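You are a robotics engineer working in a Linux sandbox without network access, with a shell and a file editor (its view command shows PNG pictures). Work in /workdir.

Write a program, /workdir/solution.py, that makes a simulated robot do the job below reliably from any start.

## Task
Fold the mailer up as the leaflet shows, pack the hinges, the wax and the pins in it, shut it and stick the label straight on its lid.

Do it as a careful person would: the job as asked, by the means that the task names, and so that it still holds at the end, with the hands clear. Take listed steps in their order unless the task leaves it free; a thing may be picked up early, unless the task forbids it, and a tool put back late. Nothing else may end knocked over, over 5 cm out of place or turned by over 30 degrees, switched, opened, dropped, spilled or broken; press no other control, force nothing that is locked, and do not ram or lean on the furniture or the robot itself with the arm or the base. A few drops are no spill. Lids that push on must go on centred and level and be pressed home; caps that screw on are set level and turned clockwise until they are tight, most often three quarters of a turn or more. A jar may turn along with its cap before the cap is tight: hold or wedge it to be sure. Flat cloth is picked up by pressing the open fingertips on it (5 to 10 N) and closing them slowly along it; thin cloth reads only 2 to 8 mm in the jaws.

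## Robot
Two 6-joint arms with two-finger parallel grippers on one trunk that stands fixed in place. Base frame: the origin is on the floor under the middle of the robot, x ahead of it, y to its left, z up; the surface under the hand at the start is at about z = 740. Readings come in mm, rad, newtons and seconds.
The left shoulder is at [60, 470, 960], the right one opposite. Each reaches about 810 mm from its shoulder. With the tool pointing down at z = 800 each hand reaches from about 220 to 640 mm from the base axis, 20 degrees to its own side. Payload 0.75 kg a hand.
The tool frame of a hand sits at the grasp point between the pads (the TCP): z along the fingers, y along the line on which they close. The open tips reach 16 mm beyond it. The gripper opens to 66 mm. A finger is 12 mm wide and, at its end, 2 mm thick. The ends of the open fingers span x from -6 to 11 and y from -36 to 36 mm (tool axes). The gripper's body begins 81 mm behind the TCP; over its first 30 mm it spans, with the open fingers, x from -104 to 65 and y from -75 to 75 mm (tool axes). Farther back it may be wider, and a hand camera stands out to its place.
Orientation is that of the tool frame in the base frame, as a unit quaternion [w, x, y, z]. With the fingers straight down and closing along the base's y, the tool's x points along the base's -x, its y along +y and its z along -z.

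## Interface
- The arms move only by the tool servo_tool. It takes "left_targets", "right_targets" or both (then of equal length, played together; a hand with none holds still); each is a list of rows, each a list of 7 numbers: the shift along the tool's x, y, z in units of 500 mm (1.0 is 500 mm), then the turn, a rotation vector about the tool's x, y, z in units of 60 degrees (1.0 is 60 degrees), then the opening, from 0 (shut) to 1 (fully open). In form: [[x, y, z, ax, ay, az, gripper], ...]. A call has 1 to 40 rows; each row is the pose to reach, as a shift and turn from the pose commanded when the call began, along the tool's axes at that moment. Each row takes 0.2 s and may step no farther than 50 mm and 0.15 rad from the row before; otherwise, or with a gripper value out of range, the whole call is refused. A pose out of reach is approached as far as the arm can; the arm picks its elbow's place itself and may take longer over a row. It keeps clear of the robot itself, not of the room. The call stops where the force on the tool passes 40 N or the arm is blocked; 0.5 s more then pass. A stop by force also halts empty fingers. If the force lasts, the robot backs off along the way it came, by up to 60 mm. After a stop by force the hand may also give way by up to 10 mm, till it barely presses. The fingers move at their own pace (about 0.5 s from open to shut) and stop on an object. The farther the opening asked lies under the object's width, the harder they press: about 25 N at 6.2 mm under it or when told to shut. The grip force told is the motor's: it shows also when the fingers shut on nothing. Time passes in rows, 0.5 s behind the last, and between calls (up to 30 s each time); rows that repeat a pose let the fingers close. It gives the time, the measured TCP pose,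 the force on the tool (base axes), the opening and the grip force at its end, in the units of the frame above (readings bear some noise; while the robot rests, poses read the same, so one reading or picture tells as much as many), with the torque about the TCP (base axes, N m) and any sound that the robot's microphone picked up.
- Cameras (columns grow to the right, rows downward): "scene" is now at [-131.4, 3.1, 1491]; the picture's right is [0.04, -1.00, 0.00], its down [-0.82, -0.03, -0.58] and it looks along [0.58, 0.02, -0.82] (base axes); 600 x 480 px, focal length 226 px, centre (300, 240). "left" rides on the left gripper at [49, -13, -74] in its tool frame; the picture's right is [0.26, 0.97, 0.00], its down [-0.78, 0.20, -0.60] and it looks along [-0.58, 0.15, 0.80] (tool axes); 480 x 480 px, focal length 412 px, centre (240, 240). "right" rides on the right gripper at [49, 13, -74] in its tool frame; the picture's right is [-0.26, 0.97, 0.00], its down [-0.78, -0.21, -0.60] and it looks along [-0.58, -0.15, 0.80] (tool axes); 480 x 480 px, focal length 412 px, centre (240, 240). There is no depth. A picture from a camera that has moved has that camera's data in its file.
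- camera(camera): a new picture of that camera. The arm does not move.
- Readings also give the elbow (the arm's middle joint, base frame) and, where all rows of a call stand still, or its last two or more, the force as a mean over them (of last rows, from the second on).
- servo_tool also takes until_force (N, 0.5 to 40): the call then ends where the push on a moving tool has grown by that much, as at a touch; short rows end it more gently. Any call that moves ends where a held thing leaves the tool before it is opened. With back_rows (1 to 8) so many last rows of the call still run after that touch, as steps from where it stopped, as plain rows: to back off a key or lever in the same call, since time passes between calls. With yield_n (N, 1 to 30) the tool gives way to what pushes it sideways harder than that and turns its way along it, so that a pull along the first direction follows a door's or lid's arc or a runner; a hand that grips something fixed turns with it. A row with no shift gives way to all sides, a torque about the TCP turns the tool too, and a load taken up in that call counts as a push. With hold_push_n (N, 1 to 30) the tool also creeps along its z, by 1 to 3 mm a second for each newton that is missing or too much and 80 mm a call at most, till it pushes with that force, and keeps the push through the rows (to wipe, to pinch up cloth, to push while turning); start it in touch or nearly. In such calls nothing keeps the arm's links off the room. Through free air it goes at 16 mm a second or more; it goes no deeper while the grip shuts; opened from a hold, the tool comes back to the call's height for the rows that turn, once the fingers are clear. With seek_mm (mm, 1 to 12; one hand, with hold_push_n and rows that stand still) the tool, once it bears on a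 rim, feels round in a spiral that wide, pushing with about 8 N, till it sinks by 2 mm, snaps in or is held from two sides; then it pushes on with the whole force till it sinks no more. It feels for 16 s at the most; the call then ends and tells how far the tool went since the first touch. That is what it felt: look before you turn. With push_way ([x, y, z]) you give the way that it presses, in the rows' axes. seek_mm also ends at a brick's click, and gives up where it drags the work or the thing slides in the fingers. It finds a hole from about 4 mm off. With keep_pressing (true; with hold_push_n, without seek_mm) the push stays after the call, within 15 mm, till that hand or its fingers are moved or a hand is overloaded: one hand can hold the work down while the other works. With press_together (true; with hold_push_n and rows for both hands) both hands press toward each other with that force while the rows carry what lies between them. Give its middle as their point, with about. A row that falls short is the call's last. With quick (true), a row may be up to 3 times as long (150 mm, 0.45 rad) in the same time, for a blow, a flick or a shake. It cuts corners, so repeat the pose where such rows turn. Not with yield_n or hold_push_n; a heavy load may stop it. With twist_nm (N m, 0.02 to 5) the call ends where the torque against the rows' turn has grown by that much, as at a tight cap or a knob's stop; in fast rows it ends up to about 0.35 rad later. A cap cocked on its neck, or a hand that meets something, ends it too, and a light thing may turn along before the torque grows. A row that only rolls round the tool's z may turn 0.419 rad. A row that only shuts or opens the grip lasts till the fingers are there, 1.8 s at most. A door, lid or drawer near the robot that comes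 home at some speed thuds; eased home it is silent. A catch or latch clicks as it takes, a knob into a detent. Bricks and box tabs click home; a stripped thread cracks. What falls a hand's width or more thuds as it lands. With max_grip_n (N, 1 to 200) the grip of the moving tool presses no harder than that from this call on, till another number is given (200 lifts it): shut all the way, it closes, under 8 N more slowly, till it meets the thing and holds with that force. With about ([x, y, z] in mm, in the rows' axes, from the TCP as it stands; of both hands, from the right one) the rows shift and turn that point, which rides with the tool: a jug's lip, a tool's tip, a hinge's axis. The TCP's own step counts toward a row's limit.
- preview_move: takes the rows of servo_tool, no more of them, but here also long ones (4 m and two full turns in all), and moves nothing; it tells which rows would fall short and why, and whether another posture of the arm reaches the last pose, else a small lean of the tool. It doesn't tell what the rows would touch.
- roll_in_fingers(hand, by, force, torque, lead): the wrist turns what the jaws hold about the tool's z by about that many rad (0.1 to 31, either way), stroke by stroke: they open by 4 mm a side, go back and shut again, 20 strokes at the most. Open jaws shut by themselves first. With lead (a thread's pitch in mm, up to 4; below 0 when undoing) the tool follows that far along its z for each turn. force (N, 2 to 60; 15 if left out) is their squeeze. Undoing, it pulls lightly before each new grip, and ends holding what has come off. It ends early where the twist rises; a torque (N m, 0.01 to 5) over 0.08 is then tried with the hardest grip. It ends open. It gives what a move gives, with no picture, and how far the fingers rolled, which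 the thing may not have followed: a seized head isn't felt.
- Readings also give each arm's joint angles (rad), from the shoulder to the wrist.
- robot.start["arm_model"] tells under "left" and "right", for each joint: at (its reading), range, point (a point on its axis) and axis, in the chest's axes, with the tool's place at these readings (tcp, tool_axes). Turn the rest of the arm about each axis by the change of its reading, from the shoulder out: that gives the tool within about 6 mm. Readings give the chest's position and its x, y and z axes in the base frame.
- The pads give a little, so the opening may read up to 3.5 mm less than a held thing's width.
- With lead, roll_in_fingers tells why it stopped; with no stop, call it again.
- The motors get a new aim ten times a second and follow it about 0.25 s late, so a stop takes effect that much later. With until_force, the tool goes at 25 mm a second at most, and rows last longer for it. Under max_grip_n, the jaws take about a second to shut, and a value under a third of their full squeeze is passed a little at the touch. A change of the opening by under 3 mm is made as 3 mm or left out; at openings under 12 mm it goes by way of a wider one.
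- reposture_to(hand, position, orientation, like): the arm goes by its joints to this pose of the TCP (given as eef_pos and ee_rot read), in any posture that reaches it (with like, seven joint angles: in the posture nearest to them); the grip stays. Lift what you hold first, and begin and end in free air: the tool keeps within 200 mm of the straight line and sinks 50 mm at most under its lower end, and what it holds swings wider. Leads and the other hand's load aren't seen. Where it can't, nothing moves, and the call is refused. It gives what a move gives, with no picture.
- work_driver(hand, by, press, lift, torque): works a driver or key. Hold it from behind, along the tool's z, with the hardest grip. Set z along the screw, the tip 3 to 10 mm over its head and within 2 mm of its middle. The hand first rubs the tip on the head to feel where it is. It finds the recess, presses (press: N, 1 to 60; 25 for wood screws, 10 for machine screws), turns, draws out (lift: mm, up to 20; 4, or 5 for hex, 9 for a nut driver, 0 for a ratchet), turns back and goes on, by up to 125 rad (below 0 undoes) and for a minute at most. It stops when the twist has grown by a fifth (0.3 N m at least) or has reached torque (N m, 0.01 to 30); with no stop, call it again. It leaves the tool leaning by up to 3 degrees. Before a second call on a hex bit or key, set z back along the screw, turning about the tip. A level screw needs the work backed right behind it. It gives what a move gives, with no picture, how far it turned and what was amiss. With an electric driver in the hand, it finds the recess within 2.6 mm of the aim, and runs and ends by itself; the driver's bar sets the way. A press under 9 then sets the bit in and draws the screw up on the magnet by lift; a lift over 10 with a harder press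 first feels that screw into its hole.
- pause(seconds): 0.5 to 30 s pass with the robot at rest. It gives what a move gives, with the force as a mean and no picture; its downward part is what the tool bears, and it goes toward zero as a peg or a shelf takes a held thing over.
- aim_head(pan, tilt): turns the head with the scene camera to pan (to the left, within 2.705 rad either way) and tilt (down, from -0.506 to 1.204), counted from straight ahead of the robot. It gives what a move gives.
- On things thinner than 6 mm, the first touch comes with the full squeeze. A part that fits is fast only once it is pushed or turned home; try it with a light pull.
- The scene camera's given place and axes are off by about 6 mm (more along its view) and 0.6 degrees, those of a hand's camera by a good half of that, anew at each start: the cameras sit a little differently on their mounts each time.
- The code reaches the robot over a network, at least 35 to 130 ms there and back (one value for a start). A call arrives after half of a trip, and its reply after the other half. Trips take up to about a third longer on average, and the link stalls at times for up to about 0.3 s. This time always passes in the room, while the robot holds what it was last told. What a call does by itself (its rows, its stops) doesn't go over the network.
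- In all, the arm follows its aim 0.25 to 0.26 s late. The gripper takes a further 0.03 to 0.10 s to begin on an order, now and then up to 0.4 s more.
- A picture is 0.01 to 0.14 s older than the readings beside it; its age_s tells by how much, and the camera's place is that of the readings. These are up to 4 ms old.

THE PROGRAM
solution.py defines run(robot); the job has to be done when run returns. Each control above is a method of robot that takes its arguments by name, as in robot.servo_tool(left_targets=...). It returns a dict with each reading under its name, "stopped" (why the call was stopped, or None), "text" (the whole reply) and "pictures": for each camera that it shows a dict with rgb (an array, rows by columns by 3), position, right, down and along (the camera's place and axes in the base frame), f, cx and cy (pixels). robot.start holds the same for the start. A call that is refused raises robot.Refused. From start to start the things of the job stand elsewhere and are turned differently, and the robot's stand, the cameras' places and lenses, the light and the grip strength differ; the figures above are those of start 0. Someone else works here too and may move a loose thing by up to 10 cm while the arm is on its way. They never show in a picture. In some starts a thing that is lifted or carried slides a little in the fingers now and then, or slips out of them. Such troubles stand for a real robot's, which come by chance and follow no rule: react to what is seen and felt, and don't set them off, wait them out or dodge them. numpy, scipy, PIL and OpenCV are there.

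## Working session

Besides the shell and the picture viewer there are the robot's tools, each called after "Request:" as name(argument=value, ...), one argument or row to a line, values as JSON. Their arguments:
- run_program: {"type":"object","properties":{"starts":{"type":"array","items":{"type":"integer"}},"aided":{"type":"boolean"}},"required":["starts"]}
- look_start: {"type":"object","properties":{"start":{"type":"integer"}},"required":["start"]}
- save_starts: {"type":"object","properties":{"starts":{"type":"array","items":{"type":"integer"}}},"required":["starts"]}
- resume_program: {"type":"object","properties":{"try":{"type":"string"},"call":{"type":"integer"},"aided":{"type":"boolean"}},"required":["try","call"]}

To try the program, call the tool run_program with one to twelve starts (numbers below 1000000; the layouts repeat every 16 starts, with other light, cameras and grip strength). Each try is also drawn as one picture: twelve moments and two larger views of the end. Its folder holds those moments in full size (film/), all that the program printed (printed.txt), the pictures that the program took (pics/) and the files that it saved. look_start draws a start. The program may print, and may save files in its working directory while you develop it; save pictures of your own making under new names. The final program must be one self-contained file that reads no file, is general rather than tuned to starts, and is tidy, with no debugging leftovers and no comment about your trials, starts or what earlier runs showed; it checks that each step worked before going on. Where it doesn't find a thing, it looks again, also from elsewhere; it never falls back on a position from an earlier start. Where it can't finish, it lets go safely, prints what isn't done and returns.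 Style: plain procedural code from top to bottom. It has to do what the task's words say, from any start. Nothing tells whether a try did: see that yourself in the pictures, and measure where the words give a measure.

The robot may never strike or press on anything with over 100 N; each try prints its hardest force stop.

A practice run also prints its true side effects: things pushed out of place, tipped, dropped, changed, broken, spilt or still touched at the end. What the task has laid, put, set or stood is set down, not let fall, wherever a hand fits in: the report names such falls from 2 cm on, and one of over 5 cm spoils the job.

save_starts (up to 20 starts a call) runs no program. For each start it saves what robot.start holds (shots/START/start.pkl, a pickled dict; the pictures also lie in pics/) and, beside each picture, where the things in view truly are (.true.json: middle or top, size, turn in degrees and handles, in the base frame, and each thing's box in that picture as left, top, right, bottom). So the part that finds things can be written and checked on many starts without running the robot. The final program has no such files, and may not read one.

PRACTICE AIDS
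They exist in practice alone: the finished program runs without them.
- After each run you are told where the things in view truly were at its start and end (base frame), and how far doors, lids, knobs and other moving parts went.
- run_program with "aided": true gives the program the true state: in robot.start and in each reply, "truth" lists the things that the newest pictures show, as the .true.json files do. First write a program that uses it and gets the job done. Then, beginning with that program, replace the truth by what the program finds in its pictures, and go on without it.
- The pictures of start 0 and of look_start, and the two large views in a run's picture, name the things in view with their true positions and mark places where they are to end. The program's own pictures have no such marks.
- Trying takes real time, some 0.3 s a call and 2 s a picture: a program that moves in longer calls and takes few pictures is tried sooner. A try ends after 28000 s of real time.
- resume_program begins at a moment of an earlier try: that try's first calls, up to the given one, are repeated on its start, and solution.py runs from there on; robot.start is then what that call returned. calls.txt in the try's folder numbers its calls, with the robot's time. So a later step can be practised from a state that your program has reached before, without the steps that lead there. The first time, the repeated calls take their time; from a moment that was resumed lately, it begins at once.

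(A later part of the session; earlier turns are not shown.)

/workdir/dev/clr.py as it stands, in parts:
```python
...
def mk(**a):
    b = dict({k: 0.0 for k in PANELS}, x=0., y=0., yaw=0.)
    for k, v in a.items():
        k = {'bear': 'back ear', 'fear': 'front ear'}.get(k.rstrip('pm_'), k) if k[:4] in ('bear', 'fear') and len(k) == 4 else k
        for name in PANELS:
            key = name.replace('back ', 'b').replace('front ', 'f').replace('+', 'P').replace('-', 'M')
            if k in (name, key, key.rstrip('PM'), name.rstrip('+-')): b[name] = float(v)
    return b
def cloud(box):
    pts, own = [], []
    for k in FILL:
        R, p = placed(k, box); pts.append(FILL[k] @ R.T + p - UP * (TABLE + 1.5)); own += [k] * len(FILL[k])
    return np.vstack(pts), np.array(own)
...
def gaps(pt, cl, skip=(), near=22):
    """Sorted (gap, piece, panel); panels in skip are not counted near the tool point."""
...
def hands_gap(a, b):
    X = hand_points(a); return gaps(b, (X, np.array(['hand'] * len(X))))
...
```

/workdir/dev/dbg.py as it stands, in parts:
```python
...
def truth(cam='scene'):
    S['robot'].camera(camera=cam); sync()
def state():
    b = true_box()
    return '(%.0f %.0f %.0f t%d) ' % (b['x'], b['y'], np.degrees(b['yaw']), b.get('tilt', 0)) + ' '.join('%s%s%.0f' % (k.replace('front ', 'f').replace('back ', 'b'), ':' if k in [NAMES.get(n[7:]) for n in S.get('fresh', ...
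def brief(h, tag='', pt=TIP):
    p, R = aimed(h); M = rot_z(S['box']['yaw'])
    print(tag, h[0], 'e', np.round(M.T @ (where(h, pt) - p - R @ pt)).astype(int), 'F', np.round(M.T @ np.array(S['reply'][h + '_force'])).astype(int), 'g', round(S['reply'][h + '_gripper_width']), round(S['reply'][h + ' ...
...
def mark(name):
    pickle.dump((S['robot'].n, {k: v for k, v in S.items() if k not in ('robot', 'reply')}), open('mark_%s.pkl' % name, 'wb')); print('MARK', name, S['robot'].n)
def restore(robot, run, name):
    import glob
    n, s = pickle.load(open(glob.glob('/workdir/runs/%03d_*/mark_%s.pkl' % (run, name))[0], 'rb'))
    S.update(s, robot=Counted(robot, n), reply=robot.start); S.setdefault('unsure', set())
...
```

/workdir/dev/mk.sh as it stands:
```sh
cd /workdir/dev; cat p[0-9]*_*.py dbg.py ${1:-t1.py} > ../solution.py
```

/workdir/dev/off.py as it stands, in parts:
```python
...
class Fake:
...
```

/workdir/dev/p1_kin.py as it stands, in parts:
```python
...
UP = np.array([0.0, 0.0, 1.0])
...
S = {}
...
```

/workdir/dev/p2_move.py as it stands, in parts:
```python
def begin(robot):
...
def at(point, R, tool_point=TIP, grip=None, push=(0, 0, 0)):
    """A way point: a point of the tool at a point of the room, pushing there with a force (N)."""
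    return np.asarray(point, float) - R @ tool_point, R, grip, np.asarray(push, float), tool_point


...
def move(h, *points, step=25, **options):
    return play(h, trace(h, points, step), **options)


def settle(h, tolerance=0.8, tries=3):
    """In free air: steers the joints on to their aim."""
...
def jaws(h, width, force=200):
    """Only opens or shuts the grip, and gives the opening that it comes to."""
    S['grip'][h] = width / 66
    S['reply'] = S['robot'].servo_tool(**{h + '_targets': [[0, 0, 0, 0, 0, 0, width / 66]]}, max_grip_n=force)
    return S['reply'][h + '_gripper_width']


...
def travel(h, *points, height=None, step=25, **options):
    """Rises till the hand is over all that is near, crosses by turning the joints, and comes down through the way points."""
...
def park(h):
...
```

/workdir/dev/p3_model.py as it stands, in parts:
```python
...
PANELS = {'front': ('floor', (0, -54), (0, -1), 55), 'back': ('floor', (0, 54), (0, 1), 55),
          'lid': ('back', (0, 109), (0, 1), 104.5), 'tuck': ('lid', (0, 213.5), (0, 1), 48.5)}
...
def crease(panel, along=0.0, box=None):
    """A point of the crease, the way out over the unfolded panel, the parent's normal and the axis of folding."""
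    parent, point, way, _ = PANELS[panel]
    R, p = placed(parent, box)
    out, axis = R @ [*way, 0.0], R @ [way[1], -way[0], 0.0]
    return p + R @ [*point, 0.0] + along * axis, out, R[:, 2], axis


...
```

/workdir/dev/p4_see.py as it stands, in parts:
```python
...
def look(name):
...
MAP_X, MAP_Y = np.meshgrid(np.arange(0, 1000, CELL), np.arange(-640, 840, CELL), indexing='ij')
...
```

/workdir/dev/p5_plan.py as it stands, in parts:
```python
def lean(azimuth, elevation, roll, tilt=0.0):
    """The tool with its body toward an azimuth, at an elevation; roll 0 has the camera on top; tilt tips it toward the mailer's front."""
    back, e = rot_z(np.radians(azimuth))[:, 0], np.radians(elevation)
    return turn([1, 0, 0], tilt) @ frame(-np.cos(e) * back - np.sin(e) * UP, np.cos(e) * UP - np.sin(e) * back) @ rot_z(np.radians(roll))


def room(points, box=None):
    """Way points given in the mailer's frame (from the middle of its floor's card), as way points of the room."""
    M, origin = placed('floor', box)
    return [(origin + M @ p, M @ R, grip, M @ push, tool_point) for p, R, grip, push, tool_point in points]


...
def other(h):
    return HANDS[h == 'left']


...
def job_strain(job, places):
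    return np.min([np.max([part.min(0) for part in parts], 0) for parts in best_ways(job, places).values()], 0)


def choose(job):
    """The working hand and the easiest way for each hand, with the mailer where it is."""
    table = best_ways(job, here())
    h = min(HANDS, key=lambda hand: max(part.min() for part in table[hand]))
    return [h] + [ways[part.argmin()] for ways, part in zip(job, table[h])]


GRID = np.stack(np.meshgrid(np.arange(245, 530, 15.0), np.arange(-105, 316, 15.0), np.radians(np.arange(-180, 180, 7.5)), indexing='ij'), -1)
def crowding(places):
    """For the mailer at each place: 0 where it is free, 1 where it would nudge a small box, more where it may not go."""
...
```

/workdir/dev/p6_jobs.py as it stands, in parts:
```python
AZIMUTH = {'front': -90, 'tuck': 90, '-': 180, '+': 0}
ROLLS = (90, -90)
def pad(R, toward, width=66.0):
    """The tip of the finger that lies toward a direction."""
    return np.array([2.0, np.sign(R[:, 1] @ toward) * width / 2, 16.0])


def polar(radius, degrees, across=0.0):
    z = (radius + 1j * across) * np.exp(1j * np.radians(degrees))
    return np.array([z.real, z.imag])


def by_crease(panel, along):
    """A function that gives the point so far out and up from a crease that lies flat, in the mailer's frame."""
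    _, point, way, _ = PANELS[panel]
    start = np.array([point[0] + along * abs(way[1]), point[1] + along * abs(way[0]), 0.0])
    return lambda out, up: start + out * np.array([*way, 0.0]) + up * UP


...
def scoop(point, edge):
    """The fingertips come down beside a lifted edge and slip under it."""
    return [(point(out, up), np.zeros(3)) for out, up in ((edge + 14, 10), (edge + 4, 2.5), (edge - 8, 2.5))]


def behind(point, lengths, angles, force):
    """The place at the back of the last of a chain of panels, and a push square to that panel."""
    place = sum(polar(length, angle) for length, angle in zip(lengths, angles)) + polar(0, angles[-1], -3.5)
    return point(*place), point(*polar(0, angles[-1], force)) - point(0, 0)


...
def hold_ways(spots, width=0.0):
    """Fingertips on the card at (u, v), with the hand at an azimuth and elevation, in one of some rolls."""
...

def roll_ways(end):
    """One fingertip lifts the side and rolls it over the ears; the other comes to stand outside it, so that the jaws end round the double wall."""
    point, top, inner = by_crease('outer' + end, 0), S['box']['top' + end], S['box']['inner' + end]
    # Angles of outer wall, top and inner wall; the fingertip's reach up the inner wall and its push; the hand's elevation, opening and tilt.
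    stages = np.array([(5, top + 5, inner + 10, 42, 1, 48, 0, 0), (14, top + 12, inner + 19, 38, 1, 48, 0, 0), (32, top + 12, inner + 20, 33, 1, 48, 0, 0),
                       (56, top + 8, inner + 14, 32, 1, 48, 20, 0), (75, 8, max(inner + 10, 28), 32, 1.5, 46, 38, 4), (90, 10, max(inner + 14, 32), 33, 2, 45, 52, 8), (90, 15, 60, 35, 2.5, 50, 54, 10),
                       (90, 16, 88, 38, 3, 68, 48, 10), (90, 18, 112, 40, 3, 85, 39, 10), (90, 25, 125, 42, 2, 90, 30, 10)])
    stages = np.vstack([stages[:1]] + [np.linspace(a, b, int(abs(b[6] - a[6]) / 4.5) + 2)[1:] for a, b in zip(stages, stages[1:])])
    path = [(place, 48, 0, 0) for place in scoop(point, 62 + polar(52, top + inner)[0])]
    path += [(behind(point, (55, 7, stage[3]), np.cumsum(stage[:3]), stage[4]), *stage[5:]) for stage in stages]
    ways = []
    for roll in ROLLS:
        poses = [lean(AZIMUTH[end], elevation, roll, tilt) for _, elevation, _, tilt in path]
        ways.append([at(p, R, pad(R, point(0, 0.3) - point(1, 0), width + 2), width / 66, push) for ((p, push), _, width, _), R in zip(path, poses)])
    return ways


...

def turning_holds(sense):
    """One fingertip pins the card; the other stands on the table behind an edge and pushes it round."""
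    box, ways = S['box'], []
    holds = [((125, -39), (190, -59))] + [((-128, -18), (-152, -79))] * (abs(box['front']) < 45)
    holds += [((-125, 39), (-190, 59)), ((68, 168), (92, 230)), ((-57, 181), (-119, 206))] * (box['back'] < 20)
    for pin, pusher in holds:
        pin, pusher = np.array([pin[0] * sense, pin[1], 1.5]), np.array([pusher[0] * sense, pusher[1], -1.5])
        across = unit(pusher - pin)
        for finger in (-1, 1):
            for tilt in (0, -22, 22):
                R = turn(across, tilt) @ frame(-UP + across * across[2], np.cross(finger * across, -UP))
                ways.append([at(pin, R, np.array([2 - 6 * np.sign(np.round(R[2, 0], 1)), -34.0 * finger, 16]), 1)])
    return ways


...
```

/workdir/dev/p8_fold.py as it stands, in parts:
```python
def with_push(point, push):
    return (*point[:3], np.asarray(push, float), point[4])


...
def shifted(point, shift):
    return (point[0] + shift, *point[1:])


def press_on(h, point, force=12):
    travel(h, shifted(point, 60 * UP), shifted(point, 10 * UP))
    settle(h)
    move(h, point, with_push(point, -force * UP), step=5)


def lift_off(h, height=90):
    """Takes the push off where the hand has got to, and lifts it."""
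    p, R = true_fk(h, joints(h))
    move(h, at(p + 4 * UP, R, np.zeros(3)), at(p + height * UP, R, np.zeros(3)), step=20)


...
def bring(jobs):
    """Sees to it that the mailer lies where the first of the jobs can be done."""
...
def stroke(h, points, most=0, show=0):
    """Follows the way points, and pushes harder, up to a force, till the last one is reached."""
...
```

```bash
cd /workdir; python3 - <<'EOF'
s=open('dev/p6_jobs.py').read()
a=s.index('def roll_ways(end):'); b=s.index('def turning_holds')
new='''def square_ways():
    """The open fingertips on the top edges of the two ears of one end."""
    return [[at([95 * sign, 0, 50], lean(azimuth, elevation, roll), grip=1)] for sign in (-1, 1) for azimuth, elevation in ((0, 90), (0, 76), (180, 76)) for roll in (0, 180)]


def roll_ways(end):
    """One fingertip lifts the side, rolls it over the ears and ends across its ridge; the other comes to stand outside the wall."""
    point, top, inner = by_crease('outer' + end, 15), S['box']['top' + end], S['box']['inner' + end]
    # Angles of outer wall, top and inner wall; the fingertip's reach up the inner wall and its push; the hand's elevation and opening.
    stages = np.array([(5, top + 5, inner + 10, 42, 1, 48, 0), (14, top + 12, inner + 19, 38, 1, 48, 0), (32, top + 12, inner + 20, 33, 1, 46, 0),
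                       (56, top + 8, inner + 14, 28, 1, 40, 20), (75, 8, 28, 23, 1.5, 34, 36), (88, 12, 34, 20, 2, 33, 42), (89, 25, 50, 17, 5, 33, 42), (89, 38, 68, 15, 8, 33, 42)])
    stages = np.vstack([stages[:1]] + [np.linspace(a, b, int(abs(b[6] - a[6]) / 4.5) + 2)[1:] for a, b in zip(stages, stages[1:])])
    path = [(place, 48, 0) for place in scoop(point, 62 + polar(52, top + inner)[0])]
    path += [(behind(point, (55, 7, stage[3]), np.cumsum(stage[:3]), stage[4]), *stage[5:]) for stage in stages]
    ways = []
    for roll in ROLLS:
        poses = [lean(AZIMUTH[end], elevation, roll) for _, elevation, _ in path]
        ways.append([at(p, R, pad(R, UP, width + 2), width / 66, push) for ((p, push), _, width), R in zip(path, poses)])
        R = poses[-1]
        ways[-1].append(at(point(-8.5, 57), R, pad(R, UP, 44) - [0, 0, 16], 42 / 66))
    return ways


def tuck_in_ways(end):
    """The helping hand first holds the floor, then comes down on the inner wall and pushes it against the ears."""
    sign, point = 1 if end == '+' else -1, by_crease('outer' + end, -18)
    path = [(point(-95, 70), np.zeros(3)), (point(-48, 68), np.zeros(3))]
    path += [behind(point, (55, 7, reach), (90, 90 + top, angle), force) for top, angle, reach, force in ((35, 195, 38, 1), (42, 215, 38, 3), (50, 235, 39, 4), (58, 255, 40, 5), (64, 270, 40, 6))]
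    ways = []
    for swing in (0, 20):
        azimuth = 90 + sign * (90 + swing)
        ways.append(hold_ways([(-sign * 30, -10, azimuth, 74, [-90 * sign])])[0] + [at(p, lean(azimuth, 52, -90 * sign), grip=0, push=push) for p, push in path])
    return ways


def roll_job(end):
    return [roll_ways(end), tuck_in_ways(end)]


'''
open('dev/p6_jobs.py','w').write(s[:a]+new+s[b:])
EOF
sh dev/mk.sh
cat > dev/c4.py <<'EOF'
exec(open('/workdir/dev/clr.py').read())
begin(Fake(7)); S['heights'] = np.zeros(MAP_X.shape, np.float32); S['edge'] = 220
S['box'] = mk(front=86, back=86, lid=-32, tuck=20, fear=90, bear=90, inner=18)
out, ins = roll_job('-')
own = ('inner-', 'top-', 'outer-')
b0 = mk(front=86, back=86, lid=-32, tuck=20, fear=90, bear=90, outerM=90, topM=40, innerM=70, outerP=90, topP=90, innerP=90); cl = cloud(b0)
for w in out:
    for k, p in enumerate(w):
        g = [x for x in gaps(p, cl) if x[2] not in own and not (x[1][0] == 'f' and 'ear-' in x[2])][:2]
        low = p[0] + p[1] @ pad(p[1], -UP, p[2] * 66)
        print(k, np.round(p[0] + p[1] @ p[4]), np.round(low), g, hands_gap(p, ins[0][0])[0]) if k % 2 == 0 or k > 16 else 0
for w in ins:
    for k, p in enumerate(w):
        print(k, [x for x in gaps(p, cl) if x[2] not in own and not (x[1][0] == 'f' and x[2] in ('floor', 'front ear-'))][:2], [hands_gap(p, o[j])[0] for o in out for j in (-2, -1)])
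places = GRID.reshape(-1, 3)
for end in '-+':
    st = job_strain(roll_job(end), places); ok = (st < 0.9) & (crowding(places) < 1)
    print(end, ok.sum(), st.min(), np.unique(np.round(np.degrees(places[ok, 2]))), np.unique(places[ok, 0]), np.unique(places[ok, 1]))
print(job_strain(roll_job('-'), np.array([[346, 53, np.radians(-106)]])), job_strain([square_ways()], np.array([[346, 53, np.radians(-106)]])))
EOF
python3 dev/c4.py
```

```text
0 [-223.   15.   10.] [-224.   15.    9.] [(28, 'rail', 'table'), (62, 'cam', 'table')] (71, 'rail', 'table')
2 [-201.   15.    2.] [-202.   15.    2.] [(21, 'rail', 'table'), (55, 'cam', 'table')] (71, 'rail', 'table')
4 [-178.   15.   49.] [-179.   15.   48.] [(58, 'f-1', 'wing-'), (67, 'rail', 'table')] (71, 'rail', 'table')
6 [-153.   15.   70.] [-157.   15.   66.] [(70, 'rail', 'wing-'), (80, 'rail', 'table')] (71, 'rail', 'table')
8 [-143.   15.   76.] [-152.   15.   66.] [(69, 'rail', 'wing-'), (78, 'rail', 'table')] (71, 'rail', 'table')
10 [-132.   15.   80.] [-146.   15.   64.] [(67, 'rail', 'wing-'), (74, 'rail', 'table')] (71, 'rail', 'table')
12 [-120.   15.   82.] [-138.   15.   59.] [(63, 'rail', 'wing-'), (67, 'rail', 'table')] (71, 'rail', 'table')
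14 [-108.   15.   83.] [-129.   15.   52.] [(57, 'rail', 'table'), (58, 'rail', 'wing-')] (71, 'rail', 'table')
16 [-87.  15.  79.] [-111.   15.   43.] [(48, 'rail', 'table'), (48, 'rail', 'wing-')] (54, 'rail', 'hand')
17 [-81.  15.  69.] [-104.   15.   33.] [(39, 'rail', 'table'), (40, 'd405', 'wing-')] (55, 'rail', 'hand')
18 [-79.  15.  60.] [-103.   15.   24.] [(29, 'rail', 'table'), (34, 'd405', 'wing-')] (55, 'rail', 'hand')
19 [-90.  15.  57.] [-100.   15.   12.] [(18, 'rail', 'table'), (25, 'd405', 'wing-')] (58, 'rail', 'hand')
0 [-223.   15.   10.] [-224.   15.    9.] [(28, 'rail', 'table'), (62, 'cam', 'table')] (71, 'rail', 'table')
2 [-201.   15.    2.] [-202.   15.    2.] [(21, 'rail', 'table'), (55, 'cam', 'table')] (71, 'rail', 'table')
4 [-178.   15.   49.] [-179.   15.   48.] [(61, 'f+1', 'wing-'), (64, 'cam', 'wing-')] (71, 'rail', 'table')
6 [-153.   15.   70.] [-157.   15.   66.] [(65, 'cam', 'wing-'), (68, 'rail', 'wing-')] (71, 'rail', 'table')
8 [-143.   15.   76.] [-152.   15.   66.] [(64, 'cam', 'wing-'), (67, 'rail', 'wing-')] (71, 'rail', 'table')
10 [-132.   15.   80.] [-146.   15.   64.] [(61, 'cam', 'wing-'), (65, 'rail', 'wing-')] (71, 'rail', 'table')
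12 [-120.   15.   82.] [-138.   15.   59.] [(54, 'cam', 'wing-'), (61, 'rail', 'wing-')] (71, 'rail', 'table')
14 [-108.   15.   83.] [-129.   15.   52.] [(45, 'cam', 'wing-'), (56, 'rail', 'wing-')] (71, 'rail', 'table')
16 [-87.  15.  79.] [-111.   15.   43.] [(28, 'cam', 'wing-'), (44, 'rail', 'wing-')] (54, 'rail', 'hand')
17 [-81.  15.  69.] [-104.   15.   33.] [(22, 'cam', 'wing-'), (39, 'rail', 'table')] (55, 'rail', 'hand')
18 [-79.  15.  60.] [-103.   15.   24.] [(18, 'cam', 'wing-'), (29, 'rail', 'table')] (55, 'rail', 'hand')
19 [-90.  15.  57.] [-100.   15.   12.] [(13, 'cam', 'wing-'), (18, 'rail', 'table')] (58, 'rail', 'hand')
0 [(13, 'cam', 'lid'), (15, 'cam', 'wing+')] [(29, 'rail', 'table'), (18, 'rail', 'table'), (29, 'rail', 'table'), (18, 'rail', 'table')]
1 [(28, 'f+1', 'front'), (31, 'f-1', 'front')] [(29, 'rail', 'table'), (18, 'rail', 'table'), (29, 'rail', 'table'), (18, 'rail', 'table')]
2 [(26, 'rail', 'front'), (28, 'f+1', 'front')] [(27, 'f-1', 'hand'), (18, 'rail', 'table'), (25, 'f+1', 'hand'), (18, 'rail', 'table')]
3 [(18, 'rail', 'front'), (23, 'f+1', 'front')] [(24, 'f-1', 'hand'), (18, 'rail', 'table'), (24, 'f+1', 'hand'), (18, 'rail', 'table')]
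4 [(17, 'rail', 'front'), (19, 'f+1', 'front')] [(21, 'f-1', 'hand'), (18, 'rail', 'table'), (21, 'f+1', 'hand'), (18, 'rail', 'table')]
5 [(15, 'f+1', 'front'), (17, 'rail', 'front')] [(17, 'f-1', 'hand'), (16, 'f-1', 'hand'), (17, 'f+1', 'hand'), (16, 'f+1', 'hand')]
6 [(15, 'cam', 'back'), (15, 'cam', 'lid')] [(11, 'f-1', 'hand'), (10, 'f-1', 'hand'), (11, 'f+1', 'hand'), (10, 'f+1', 'hand')]
7 [(14, 'cam', 'back'), (14, 'cam', 'lid')] [(8, 'f-1', 'hand'), (6, 'f-1', 'hand'), (9, 'f+1', 'hand'), (6, 'f+1', 'hand')]
0 [(7, 'f+1', 'front'), (17, 'f-1', 'front')] [(29, 'rail', 'table'), (18, 'rail', 'table'), (29, 'rail', 'table'), (18, 'rail', 'table')]
1 [(24, 'f+1', 'front'), (31, 'f-1', 'front')] [(29, 'rail', 'table'), (18, 'rail', 'table'), (29, 'rail', 'table'), (18, 'rail', 'table')]
2 [(23, 'f+1', 'front'), (26, 'f-1', 'front')] [(27, 'f-1', 'hand'), (18, 'rail', 'table'), (27, 'f+1', 'hand'), (18, 'rail', 'table')]
3 [(15, 'f+1', 'front'), (16, 'rail', 'front')] [(26, 'f-1', 'hand'), (18, 'rail', 'table'), (26, 'f+1', 'hand'), (18, 'rail', 'table')]
4 [(7, 'rail', 'front'), (8, 'f+1', 'front')] [(24, 'f-1', 'hand'), (18, 'rail', 'table'), (24, 'f+1', 'hand'), (18, 'rail', 'table')]
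5 [(-1, 'rail', 'front'), (1, 'f+1', 'front')] [(22, 'f-1', 'hand'), (18, 'rail', 'table'), (21, 'f+1', 'hand'), (18, 'rail', 'table')]
6 [(-7, 'rail', 'front'), (-3, 'f+1', 'front')] [(17, 'f-1', 'hand'), (16, 'f-1', 'hand'), (17, 'f+1', 'hand'), (16, 'f+1', 'hand')]
7 [(-9, 'rail', 'front'), (-4, 'f+1', 'front')] [(14, 'f-1', 'hand'), (12, 'f-1', 'hand'), (15, 'f+1', 'hand'), (12, 'f+1', 'hand')]
- 985 0.13834046371266526 [-128. -120. -112. -105.  -98.  -90.  -82.  -75.  -68.   68.   75.   82.   90.   98.  105.  112.  120.  128.] [335. 350. 365. 380. 395. 410. 425. 440. 455. 470. 485. 500. 515.] [-75. -60. -45. -30. -15.   0.  15.  30.  45.  60.  75.  90. 105. 120. 135. 150. 165. 180. 195. 210. 225. 240. 255. 270. 285.]
+ 665 0.1557476341953191 [-112. -105.  -98.  -90.  -82.  -75.  -68.  -60.  -53.   53.   60.   68.   75.   82.   90.   98.  105.  112.] [335. 350. 365. 380. 395. 410. 425. 440. 455. 470. 485. 500. 515.] [-105.  -90.  -75.  -60.  -45.  -30.  -15.    0.   15.   30.   45.   60.   75.]
[0.9] [0.]
```

```bash
cd /workdir; python3 - <<'EOF'
s=open('dev/p6_jobs.py').read()
s=s.replace("by_crease('outer' + end, 15), S","by_crease('outer' + end, 23), S")
s=s.replace("poses = [lean(AZIMUTH[end], elevation, roll) for _, elevation, _ in path]","poses = [lean(AZIMUTH[end] + (-7 if end == '+' else 7), elevation, roll) for _, elevation, _ in path]")
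a=s.index("    ways = []\n    for swing in (0, 20):"); b=s.index("def roll_job")
s=s[:a]+"""    return [hold_ways([(-sign * 32, -14, 90 + sign * 90, 74, [-90 * sign])])[0] + [at(p, lean(90 + sign * 90, 49, -90 * sign), grip=0, push=push) for p, push in path]]


"""+s[b:]
s=s.replace("by_crease('outer' + end, -18)","by_crease('outer' + end, -16)")
open('dev/p6_jobs.py','w').write(s)
EOF
cat > dev/t1.py <<'EOF'
def square_up():
    h, way = bring([[square_ways()]])
    point = room(way)[0]
    park(other(h))
    press_on(h, point, 10)
    brief(h, 'on ears')
    jaws(h, 36, 10); truth(); brief(h, 'drawn')
    lift_off(h)
    truth(); print(state())


def run(robot):
    restore(robot, 48, 'roll')
    square_up()
    mark('square')
    h, way, helper = bring([roll_job('-')])
    points, helper, g = room(way), room(helper), other(h)
    park(h)
    press_on(g, helper[0])
    travel(h, shifted(points[0], 15 * UP), points[0]); settle(h)
    stroke(h, points[1:-4])
    stroke(h, points[-4:-1], show=2)
    mark('over')
    lift_off(g, 15)
    move(g, *helper[1:3]); settle(g)
    stroke(g, helper[3:], show=5)
    mark('in')
    for f in (12, 18, 24, 29):
        move(h, with_push(points[-1], -f * UP - 4 * crease('outer-')[1]), step=5); truth(); brief(h, 'press %d' % f)
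    look(g)
    move(g, with_push(helper[-3], (0, 0, 0))); truth(); brief(g, 'let go')
    move(h, with_push(points[-2], (0, 0, 0)), shifted(with_push(points[-2], (0, 0, 0)), 40 * UP)); truth(); brief(h, 'off')
    park(g); park(h); truth(); print(state())
    mark('rolled')
EOF
sh dev/mk.sh; python3 dev/c4.py | tail -26 | cut -c1-200
```

```text
17 [-81.  23.  69.] [-104.   20.   33.] [(39, 'rail', 'table'), (44, 'rail', 'wing-')] (55, 'rail', 'hand')
18 [-79.  23.  60.] [-103.   20.   24.] [(29, 'rail', 'table'), (42, 'rail', 'wing-')] (55, 'rail', 'hand')
19 [-90.  23.  57.] [-99.  22.  12.] [(18, 'rail', 'table'), (34, 'd405', 'wing-')] (58, 'rail', 'hand')
0 [-223.   23.   10.] [-224.   23.    9.] [(28, 'rail', 'table'), (62, 'cam', 'table')] (71, 'rail', 'table')
2 [-201.   23.    2.] [-202.   23.    2.] [(21, 'rail', 'table'), (55, 'cam', 'table')] (71, 'rail', 'table')
4 [-178.   23.   49.] [-179.   23.   48.] [(63, 'f+1', 'wing-'), (67, 'rail', 'table')] (71, 'rail', 'table')
6 [-153.   23.   70.] [-157.   23.   66.] [(43, 'f+1', 'wing-'), (73, 'cam', 'wing-')] (71, 'rail', 'table')
8 [-143.   23.   76.] [-152.   22.   66.] [(41, 'f+1', 'wing-'), (72, 'cam', 'wing-')] (71, 'rail', 'table')
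10 [-132.   23.   80.] [-146.   21.   64.] [(68, 'cam', 'wing-'), (71, 'rail', 'wing-')] (71, 'rail', 'table')
12 [-120.   23.   82.] [-138.   21.   59.] [(62, 'cam', 'wing-'), (65, 'rail', 'wing-')] (71, 'rail', 'table')
14 [-108.   23.   83.] [-129.   20.   52.] [(54, 'cam', 'wing-'), (57, 'rail', 'table')] (71, 'rail', 'table')
16 [-87.  23.  79.] [-111.   20.   43.] [(35, 'cam', 'wing-'), (48, 'rail', 'table')] (56, 'rail', 'hand')
17 [-81.  23.  69.] [-104.   20.   33.] [(26, 'cam', 'wing-'), (39, 'rail', 'table')] (55, 'rail', 'hand')
18 [-79.  23.  60.] [-103.   20.   24.] [(22, 'cam', 'wing-'), (29, 'rail', 'table')] (55, 'rail', 'hand')
19 [-90.  23.  57.] [-99.  22.  12.] [(18, 'cam', 'wing-'), (18, 'rail', 'table')] (58, 'rail', 'hand')
0 [(16, 'cam', 'lid'), (16, 'cam', 'wing+')] [(29, 'rail', 'table'), (18, 'rail', 'table'), (29, 'rail', 'table'), (18, 'rail', 'table')]
1 [(29, 'f+1', 'front'), (30, 'cam', 'lid')] [(29, 'rail', 'table'), (18, 'rail', 'table'), (29, 'rail', 'table'), (18, 'rail', 'table')]
2 [(23, 'rail', 'front'), (29, 'f+1', 'front')] [(29, 'rail', 'table'), (18, 'rail', 'table'), (29, 'rail', 'table'), (18, 'rail', 'table')]
3 [(20, 'rail', 'front'), (24, 'f+1', 'front')] [(29, 'f-1', 'hand'), (18, 'rail', 'table'), (28, 'f+1', 'hand'), (18, 'rail', 'table')]
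4 [(19, 'rail', 'front'), (20, 'f+1', 'front')] [(27, 'f-1', 'hand'), (18, 'rail', 'table'), (25, 'f+1', 'hand'), (18, 'rail', 'table')]
5 [(16, 'cam', 'lid'), (16, 'f+1', 'front')] [(23, 'f-1', 'hand'), (18, 'rail', 'table'), (23, 'f+1', 'hand'), (18, 'rail', 'table')]
6 [(12, 'cam', 'back'), (12, 'cam', 'lid')] [(18, 'f-1', 'hand'), (17, 'f-1', 'hand'), (18, 'f+1', 'hand'), (16, 'f+1', 'hand')]
7 [(12, 'cam', 'back'), (12, 'cam', 'lid')] [(12, 'f-1', 'hand'), (13, 'f-1', 'hand'), (12, 'f+1', 'hand'), (13, 'f+1', 'hand')]
- 770 0.1725076244515948 [-112. -105.  -98.   68.   75.   82.   90.   98.  105.  112.] [335. 350. 365. 380. 395. 410. 425. 440. 455. 470. 485. 500. 515.] [-60. -45. -30. -15.   0.  15.  30.  45.  60. 
+ 432 0.2273307638748786 [-135.  -82.  -75.  -68.   68.   75.   82.   90.   98.  105.  112.] [335. 350. 365. 380. 395. 410. 425. 440. 455. 470. 485. 500. 515.] [-105.  -90.  -75.  -60.  -45.  -30.  -1
[1.] [0.]
```

Request:
resume_program(
  try="048_start7",
  call=412,
  aided=true,
)

```text
start 7: the program crashed; ended at 1137 s after 66 calls; force stops 1, the hardest at 44 N; side effects: parcel left side is still touched; parcel left inner is still touched; picture: runs/056_start7/film.png
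truly, at the start (base frame, mm): mailer middle [365.0, 29.0, 741.0], turned -107.0 degrees; hinges middle [320.0, 397.0, 753.0], turned -41.0 degrees; mailer inside top [369.0, 28.0, 743.0], turned -107.0 degrees; wax middle [482.0, 465.0, 750.0], turned -83.0 degrees; pins middle [619.0, 186.0, 752.0], turned 80.0 degrees; label middle [417.0, -301.0, 815.0], turned -75.0 degrees; mailer left inner wall middle [420.0, 207.0, 741.0], turned to 0.0 degrees (shut 90.0, open 0.0); mailer left wall top middle [411.0, 179.0, 741.0], turned to 0.0 degrees (shut 90.0, open 0.0); mailer left front ear middle [324.0, 166.0, 741.0], turned to -0.0 degrees (shut 90.0, open 0.0); mailer left outer wall middle [402.0, 149.0, 741.0], turned to -0.0 degrees (shut 90.0, open 0.0); mailer right front ear middle [253.0, -61.0, 741.0], turned to -0.0 degrees (shut 90.0, open 0.0); mailer right outer wall middle [327.0, -92.0, 741.0], turned to -0.0 degrees (shut 90.0, open 0.0); mailer front wall middle [287.0, 53.0, 741.0], turned to 0.0 degrees (shut 90.0, open 0.0); mailer right wall top middle [318.0, -121.0, 741.0], turned to 0.0 degrees (shut 90.0, open 0.0); mailer left back ear middle [477.0, 118.0, 741.0], turned to 0.0 degrees (shut 90.0, open 0.0); mailer right inner wall middle [309.0, -150.0, 741.0], turned to 0.0 degrees (shut 90.0, open 0.0)
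truly, at the end (base frame, mm): mailer middle [466.0, 106.0, 767.0], turned 73.0 degrees; hinges middle [519.0, 587.0, 753.0], turned 0.0 degrees; mailer inside top [462.0, 107.0, 768.0], turned 73.0 degrees; wax middle [397.0, 573.0, 750.0], turned -1.0 degrees; pins middle [400.0, 488.0, 752.0], turned 180.0 degrees; label middle [418.0, -300.0, 815.0], turned -75.0 degrees; mailer left back ear middle [406.0, 20.0, 770.0], turned to 89.3 degrees (shut 90.0, open 0.0); mailer left outer wall middle [437.0, 7.0, 769.0], turned to 88.7 degrees (shut 90.0, open 0.0); mailer left inner wall middle [440.0, 20.0, 774.0], turned to 79.2 degrees (shut 90.0, open 0.0); mailer left wall top middle [435.0, 4.0, 796.0], turned to 84.8 degrees (shut 90.0, open 0.0); mailer left front ear middle [469.0, 1.0, 770.0], turned to 89.3 degrees (shut 90.0, open 0.0); mailer front wall middle [518.0, 83.0, 793.0], turned to 84.4 degrees (shut 90.0, open 0.0); mailer back wall middle [410.0, 115.0, 793.0], turned to 84.4 degrees (shut 90.0, open 0.0); mailer left lid wing middle [339.0, 11.0, 832.0], turned to -0.0 degrees (shut 90.0, open 0.0); mailer lid middle [369.0, 110.0, 858.0], turned to -36.1 degrees (shut 90.0, open 0.0); mailer right front ear middle [554.0, 193.0, 821.0], turned to -7.2 degrees (shut 90.0, open 0.0)
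truly, parts that move: mailer left inner wall turns from 90 (shut) to 0 (open) degrees: 0 at the start, 0 to 80.5 on the way, 79.2 at the end; mailer left wall top turns from 90 (shut) to 0 (open) degrees: 0 at the start, 0 to 84.9 on the way, 84.8 at the end; mailer left front ear turns from 90 (shut) to 0 (open) degrees: -0 at the start, -0 to 90.7 on the way, 89.3 at the end; mailer left outer wall turns from 90 (shut) to 0 (open) degrees: -0 at the start, -0 to 90.5 on the way, 88.7 at the end; mailer right front ear turns from 90 (shut) to 0 (open) degrees: -0 at the start, -7.2 to -0 on the way, -7.2 at the end; mailer right outer wall turns from 90 (shut) to 0 (open) degrees: -0 at the start, -0 to 0.3 on the way, 0.3 at the end; mailer front wall turns from 90 (shut) to 0 (open) degrees: 0 at the start, 0 to 92.6 on the way, 84.4 at the end; mailer right wall top turns from 90 (shut) to 0 (open) degrees: 0 at the start, 0 to 0.4 on the way, 0.4 at the end
36 tuck?20 fear-:90 bear-:88 outer-:82 top-:71 inner-:46 fear+:-7 bear+?-24 inner+?20
MARK over 457
0 l e [-1  3 -2] F [2 5 2] g 0 26 (439 134 90 t0) front:84 back:83 lid:-36 tuck?20 fear-:88 bear-:88 outer-:83 top-:70 inner-:52 fear+:-7 bear+?-24 inner+?20
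1 l e [-3  6 -3] F [4 4 2] g 0 25 (439 134 90 t0) front:84 back:84 lid:-36 tuck?20 fear-:88 bear-:88 outer-:84 top-:67 inner-:62 fear+:-7 bear+?-24 inner+?20
2 l e [-7  7 -1] F [4 4 3] g 0 26 (442 130 88 t6) front:84 back:84 lid:-36 tuck?20 fear-:89 bear-:89 outer-:87 top-:73 inner-:73 fear+:-7 bear+?-24 inner+?20
3 l e [-13   9   2] F [5 4 2] g 0 26 (444 117 87 t6) front:84 back:84 lid:-36 tuck?20 fear-:89 bear-:89 outer-:88 top-:84 inner-:71 fear+:-7 bear+?-24 inner+?20
4 l e [-16  10   5] F [6 5 1] g 0 26 (453 109 81 t13) front:84 back:84 lid:-36 tuck?20 fear-:89 bear-:89 outer-:89 top-:85 inner-:78 fear+:-7 bear+?-24 inner+?20
end 6.0 N l e [-16  10   5] F [6 5 1] g 0 26 (453 108 81 t14) front:84 back:84 lid:-36 tuck?20 fear-:89 bear-:89 outer-:89 top-:85 inner-:78 fear+:-7 bear+?-24 inner+?20
MARK in 473
press 12 r e [-15  -4 -14] F [-18   8  21] g 40 0 (459 107 77 t15) front:84 back:84 lid:-36 tuck?20 fear-:89 bear-:89 outer-:89 top-:85 inner-:80 fear+:-7 bear+?-24 inner+?20
press 18 r e [-15  -4 -14] F [-16   5  30] g 40 0 (460 107 77 t16) front:84 back:84 lid:-36 tuck?20 fear-:89 bear-:89 outer-:89 top-:85 inner-:80 fear+:-7 bear+?-24 inner+?20
STOP stopped in row 2 (right hand): the force on the tool passed its limit at 44 N (the readings are from after the stop); the commanded pose is now the measured one []
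Traceback (most recent call last):
  File "solution.py", line 1187, in run
    move(h, with_push(points[-1], -f * UP - 4 * crease('outer-')[1]), step=5); truth(); brief(h, 'press %d' % f)
    ~~~~^^^^^^^^^^^^^^^^^^^^^^^^^^^^^^^^^^^^^^^^^^^^^^^^^^^^^^^^^^^^^^^^^^^^^
  File "solution.py", line 220, in move
    return play(h, trace(h, points, step), **options)
  File "solution.py", line 203, in play
    return halted(h, reply)
  File "solution.py", line 215, in halted
    raise Bumped(reply['stopped'])
<run_path>.Bumped: stopped in row 2 (right hand): the force on the tool passed its limit at 44 N (the readings are from after the stop); the commanded pose is now the measured one
```

```bash
cd /workdir; head -c 3000 runs/056_start7/printed.txt
```

```text
on ears l e [0 2 3] F [ 0  2 20] g 65 0 (346 53 -106 t0) front:80 back:76 lid:-36 tuck:20 fear-:90 bear-:88 inner-:16 fear+?-7 bear+?-24 inner+?20
drawn l e [-4 -1 -5] F [ 4  5 11] g 36 0 (346 53 -106 t0) front:93 back:88 lid:-36 tuck:20 fear-:83 bear-:83 inner-:16 fear+?-7 bear+?-24 inner+?20
(346 53 -106 t0) front:85 back:86 lid:-36 tuck:20 fear-:82 bear-:83 inner-:16 fear+?-7 bear+?-24 inner+?20
MARK square 421
route 22 [440. 135.  90.]
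slid 22/22 l e [-1 -3 -5] F [-1 -4  0] g 36 0 (439 134 90 t0) front:84 back:83 lid:-36 tuck?20 fear-:82 bear-:83 inner-?16 fear+:-7 bear+:-24 inner+:20
seen [0.3 1.6 0.1] 128 0.69 0.6
seen [0.4 1.3 0.1] 151 0.63 0.51
end 1.8 N r e [ 3  4 -1] F [-4  4  3] g 39 1 (439 134 90 t0) front:83 back:82 lid?-36 tuck?20 fear-:88 bear-:88 outer-:83 top-:7 inner-:27 fear+:-7 bear+?-24 inner+?20
0 r e [ 3  4 -3] F [-1  3  7] g 43 4 (439 134 90 t0) front:83 back:82 lid?-36 tuck?20 fear-:90 bear-:90 outer-:90 top-:28 inner-:45 fear+:-7 bear+?-24 inner+?20
1 r e [-3  4 -7] F [-2  4 14] g 44 6 (439 134 90 t0) front:83 back:82 lid?-36 tuck?20 fear-:90 bear-:88 outer-:82 top-:71 inner-:46 fear+:-7 bear+?-24 inner+?20
end 8.0 N r e [-3  4 -7] F [-2  4 14] g 44 6 (439 134 90 t0) front:83 back:82 lid?-36 tuck?20 fear-:90 bear-:88 outer-:82 top-:71 inner-:46 fear+:-7 bear+?-24 inner+?20
MARK over 457
0 l e [-1  3 -2] F [2 5 2] g 0 26 (439 134 90 t0) front:84 back:83 lid:-36 tuck?20 fear-:88 bear-:88 outer-:83 top-:70 inner-:52 fear+:-7 bear+?-24 inner+?20
1 l e [-3  6 -3] F [4 4 2] g 0 25 (439 134 90 t0) front:84 back:84 lid:-36 tuck?20 fear-:88 bear-:88 outer-:84 top-:67 inner-:62 fear+:-7 bear+?-24 inner+?20
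2 l e [-7  7 -1] F [4 4 3] g 0 26 (442 130 88 t6) front:84 back:84 lid:-36 tuck?20 fear-:89 bear-:89 outer-:87 top-:73 inner-:73 fear+:-7 bear+?-24 inner+?20
3 l e [-13   9   2] F [5 4 2] g 0 26 (444 117 87 t6) front:84 back:84 lid:-36 tuck?20 fear-:89 bear-:89 outer-:88 top-:84 inner-:71 fear+:-7 bear+?-24 inner+?20
4 l e [-16  10   5] F [6 5 1] g 0 26 (453 109 81 t13) front:84 back:84 lid:-36 tuck?20 fear-:89 bear-:89 outer-:89 top-:85 inner-:78 fear+:-7 bear+?-24 inner+?20
end 6.0 N l e [-16  10   5] F [6 5 1] g 0 26 (453 108 81 t14) front:84 back:84 lid:-36 tuck?20 fear-:89 bear-:89 outer-:89 top-:85 inner-:78 fear+:-7 bear+?-24 inner+?20
MARK in 473
press 12 r e [-15  -4 -14] F [-18   8  21] g 40 0 (459 107 77 t15) front:84 back:84 lid:-36 tuck?20 fear-:89 bear-:89 outer-:89 top-:85 inner-:80 fear+:-7 bear+?-24 inner+?20
press 18 r e [-15  -4 -14] F [-16   5  30] g 40 0 (460 107 77 t16) front:84 back:84 lid:-36 tuck?20 fear-:89 bear-:89 outer-:89 top-:85 inner-:80 fear+:-7 bear+?-24 inner+?20
STOP stopped in row 2 (right hand): the force on the tool passed its limit at 44 N (the readings are from after the stop); the commanded pose is now the measured one []
Traceback (most recent call last):
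```

View /workdir/runs/056_start7/film.png

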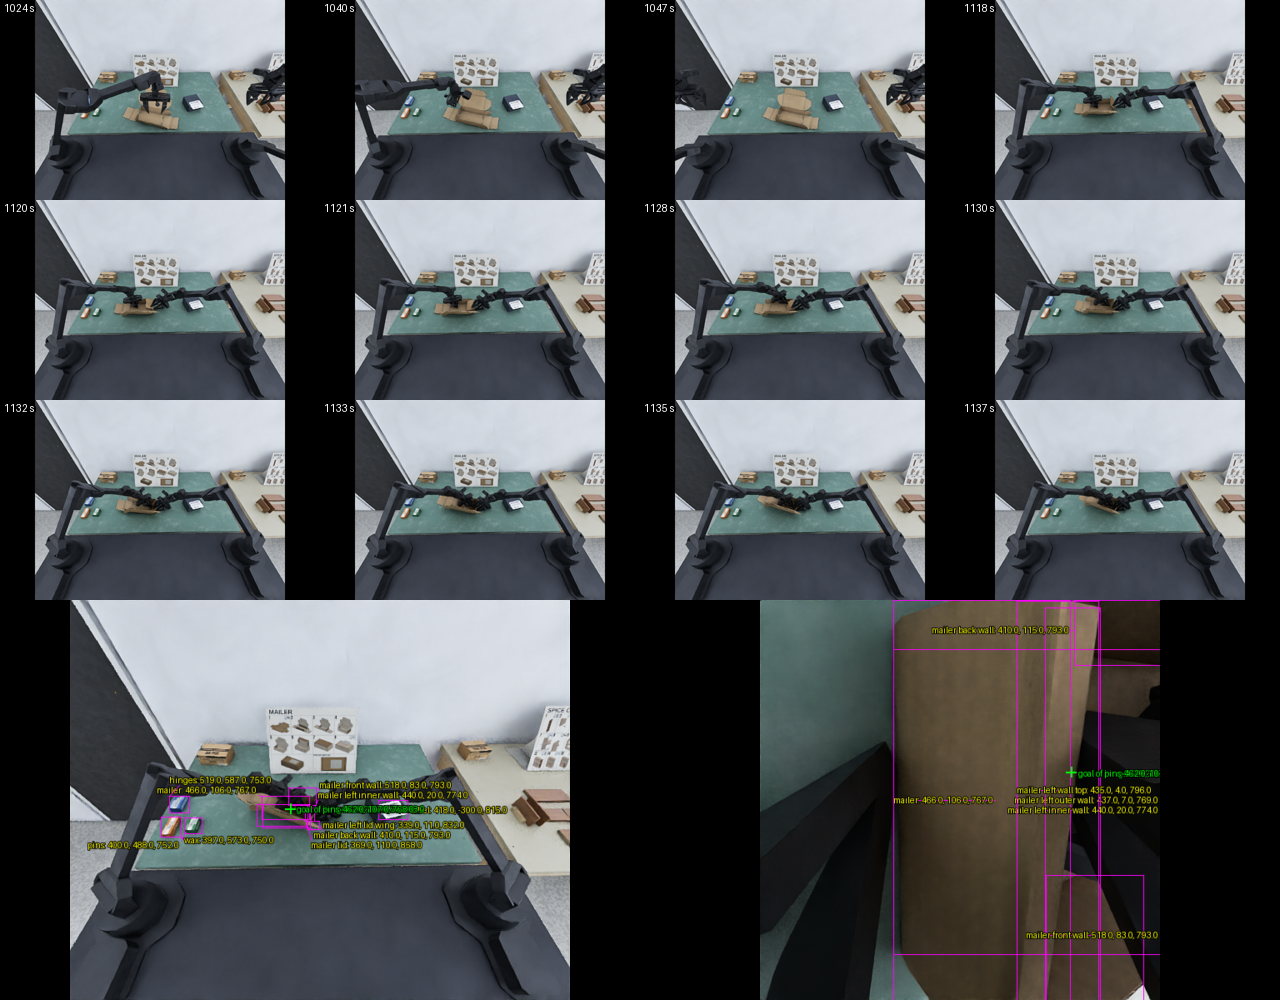

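```bash
cd /workdir; cat > dev/t1.py <<'EOF'
def run(robot):
    restore(robot, 56, 'over')
    h, g = 'right', 'left'
    box = dict(S['box']); S['box'].update({'top-': 0, 'inner-': 16})
    _, way, helper = choose(roll_job('-')); S['box'].update(box)
    points, helper = room(way), room(helper)
    inward = -crease('outer-')[1]
    move(h, with_push(points[-2], -8 * UP + 4 * inward), step=5); truth(); brief(h, 'in')
    move(h, with_push(points[-1], -16 * UP + 6 * inward), step=5); truth(); brief(h, 'press')
    lift_off(g, 15)
    move(g, *helper[1:3]); settle(g)
    stroke(g, helper[4:], show=4)
    mark('in')
    for f in (22, 28):
        move(h, with_push(points[-1], -f * UP + 7 * inward), step=5); truth(); brief(h, 'press %d' % f)
    look(g)
    move(g, with_push(helper[-3], (0, 0, 0))); truth(); brief(g, 'let go')
    move(h, with_push(points[-2], (0, 0, 0)), shifted(with_push(points[-2], (0, 0, 0)), 40 * UP)); truth(); brief(h, 'off')
    park(g); park(h); truth(); print(state())
    mark('rolled')
EOF
python3 - <<'EOF'
s=open('/workdir/dev/dbg.py').read()
s=s.replace("for k in PANELS if abs(b[k]) > 2.5)","for k in PANELS if abs(b[k]) > 2.5 and (k in S.get('only', PANELS)))")
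open('/workdir/dev/dbg.py','w').write(s)
EOF
sed -i "s/    h, g = 'right', 'left'/    h, g = 'right', 'left'; S['only'] = [k for k in PANELS if k[-1] == '-'] + ['front', 'back']/" dev/t1.py; sh dev/mk.sh
```

```text
(no output)
```

Request:
resume_program(
  try="056_start7",
  call=457,
  aided=true,
)

```text
start 7: the program ran to its end; ended at 1161 s after 31 calls; force stops 0; side effects: none; picture: runs/057_start7/film.png
truly, at the start (base frame, mm): mailer middle [365.0, 29.0, 741.0], turned -107.0 degrees; hinges middle [320.0, 397.0, 753.0], turned -41.0 degrees; mailer inside top [369.0, 28.0, 743.0], turned -107.0 degrees; wax middle [482.0, 465.0, 750.0], turned -83.0 degrees; pins middle [619.0, 186.0, 752.0], turned 80.0 degrees; label middle [417.0, -301.0, 815.0], turned -75.0 degrees; mailer left inner wall middle [420.0, 207.0, 741.0], turned to 0.0 degrees (shut 90.0, open 0.0); mailer left wall top middle [411.0, 179.0, 741.0], turned to 0.0 degrees (shut 90.0, open 0.0); mailer left front ear middle [324.0, 166.0, 741.0], turned to -0.0 degrees (shut 90.0, open 0.0); mailer left outer wall middle [402.0, 149.0, 741.0], turned to -0.0 degrees (shut 90.0, open 0.0); mailer right front ear middle [253.0, -61.0, 741.0], turned to -0.0 degrees (shut 90.0, open 0.0); mailer right outer wall middle [327.0, -92.0, 741.0], turned to -0.0 degrees (shut 90.0, open 0.0); mailer front wall middle [287.0, 53.0, 741.0], turned to 0.0 degrees (shut 90.0, open 0.0); mailer right wall top middle [318.0, -121.0, 741.0], turned to 0.0 degrees (shut 90.0, open 0.0); mailer left back ear middle [477.0, 118.0, 741.0], turned to 0.0 degrees (shut 90.0, open 0.0); mailer right inner wall middle [309.0, -150.0, 741.0], turned to 0.0 degrees (shut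 90.0, open 0.0)
truly, at the end (base frame, mm): mailer middle [437.0, 140.0, 741.0], turned 93.0 degrees; hinges middle [519.0, 587.0, 753.0], turned 0.0 degrees; mailer inside top [433.0, 140.0, 743.0], turned 93.0 degrees; wax middle [397.0, 573.0, 750.0], turned -1.0 degrees; pins middle [400.0, 488.0, 752.0], turned 180.0 degrees; label middle [418.0, -300.0, 815.0], turned -75.0 degrees; mailer right lid wing middle [336.0, 242.0, 836.0], turned to 0.1 degrees (shut 90.0, open 0.0); mailer tuck flap middle [299.0, 132.0, 897.0], turned to 20.5 degrees (shut 90.0, open 0.0); mailer right back ear middle [364.0, 253.0, 767.0], turned to -24.3 degrees (shut 90.0, open 0.0); mailer right inner wall middle [426.0, 325.0, 751.0], turned to 19.1 degrees (shut 90.0, open 0.0); mailer right wall top middle [428.0, 297.0, 742.0], turned to 0.0 degrees (shut 90.0, open 0.0); label feeder middle [464.0, -288.0, 777.0], turned -75.0 degrees; mailer right outer wall middle [430.0, 266.0, 742.0], turned to 0.2 degrees (shut 90.0, open 0.0)
truly, parts that move: mailer left inner wall turns from 90 (shut) to 0 (open) degrees: 0 at the start, 0 to 65.5 on the way, 35.7 at the end; mailer left wall top turns from 90 (shut) to 0 (open) degrees: 0 at the start, 0 to 95.6 on the way, 58.9 at the end; mailer left front ear turns from 90 (shut) to 0 (open) degrees: -0 at the start, -0 to 93.3 on the way, 89.3 at the end; mailer left outer wall turns from 90 (shut) to 0 (open) degrees: -0 at the start, -0 to 90.5 on the way, 56.1 at the end; mailer right front ear turns from 90 (shut) to 0 (open) degrees: -0 at the start, -7.2 to -0 on the way, -7.1 at the end; mailer right outer wall turns from 90 (shut) to 0 (open) degrees: -0 at the start, -0.3 to 0.3 on the way, 0.2 at the end;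 mailer front wall turns from 90 (shut) to 0 (open) degrees: 0 at the start, 0 to 92.6 on the way, 84.6 at the end; mailer right wall top turns from 90 (shut) to 0 (open) degrees: 0 at the start, 0 to 0.4 on the way, 0 at the end
in r e [-1  3 -7] F [-3  0  9] g 43 4 (439 134 90 t0) front:83 back:83 fear-:93 bear-:92 outer-:84 top-:71 inner-:47
press r e [ 3  6 -7] F [ 1 -3 21] g 44 14 (439 134 90 t0) front:85 back:84 fear-:89 bear-:89 outer-:88 top-:93 inner-:45
0 l e [-5  7 -3] F [3 5 3] g 0 26 (433 136 93 t0) front:85 back:85 fear-:89 bear-:89 outer-:88 top-:95 inner-:44
STOP stopped in row 2 (right hand): the held thing left the tool; the commanded pose is now the measured one []
1 l e [0 0 0] F [2 4 3] g 0 26 (443 132 87 t12) front:85 back:85 fear-:89 bear-:89 outer-:88 top-:95 inner-:52
2 l e [-12   7   5] F [5 3 4] g 0 26 (466 118 72 t15) front:85 back:85 fear-:90 bear-:90 outer-:89 top-:96 inner-:62
3 l e [-9  3  8] F [10  4  5] g 0 26 (474 112 67 t16) front:85 back:85 fear-:89 bear-:89 outer-:89 top-:96 inner-:65
end 6.0 N l e [-9  3  8] F [10  4  5] g 0 26 (474 112 67 t16) front:85 back:85 fear-:89 bear-:89 outer-:89 top-:96 inner-:65
MARK in 473
press 22 r e [  0  14 -13] F [ 7 -8 16] g 42 0 (472 108 66 t16) front:85 back:85 fear-:89 bear-:89 outer-:89 top-:95 inner-:66
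press 28 r e [ -1  15 -14] F [10 -9 24] g 42 0 (472 107 66 t16) front:85 back:85 fear-:89 bear-:89 outer-:89 top-:95 inner-:66
let go l e [-3  5  2] F [-6 -4 -3] g 0 25 (462 115 73 t17) front:85 back:85 fear-?89 bear-?89 outer-:89 top-:96 inner-:58
off r e [-4  0 -5] F [ 5 -5 -4] g 42 0 (438 129 93 t0) front:85 back:85 fear-?89 bear-?89 outer-:86 top-:81 inner-:52
sync left [-1.5 -1.5  1.   0.8 -0.3 -1.7]
sync left [-0.2 -0.2  0.9  0.2 -0.2 -0.3]
sync right [-1.5 -1.3  0.9  0.8 -0.6 -1.6]
sync right [-0.4  0.1  0.9  0.2 -0.2 -0.3]
(437 140 93 t0) front?85 back?84 fear-?89 bear-?89 outer-?56 top-?59 inner-?36
MARK rolled 488
```

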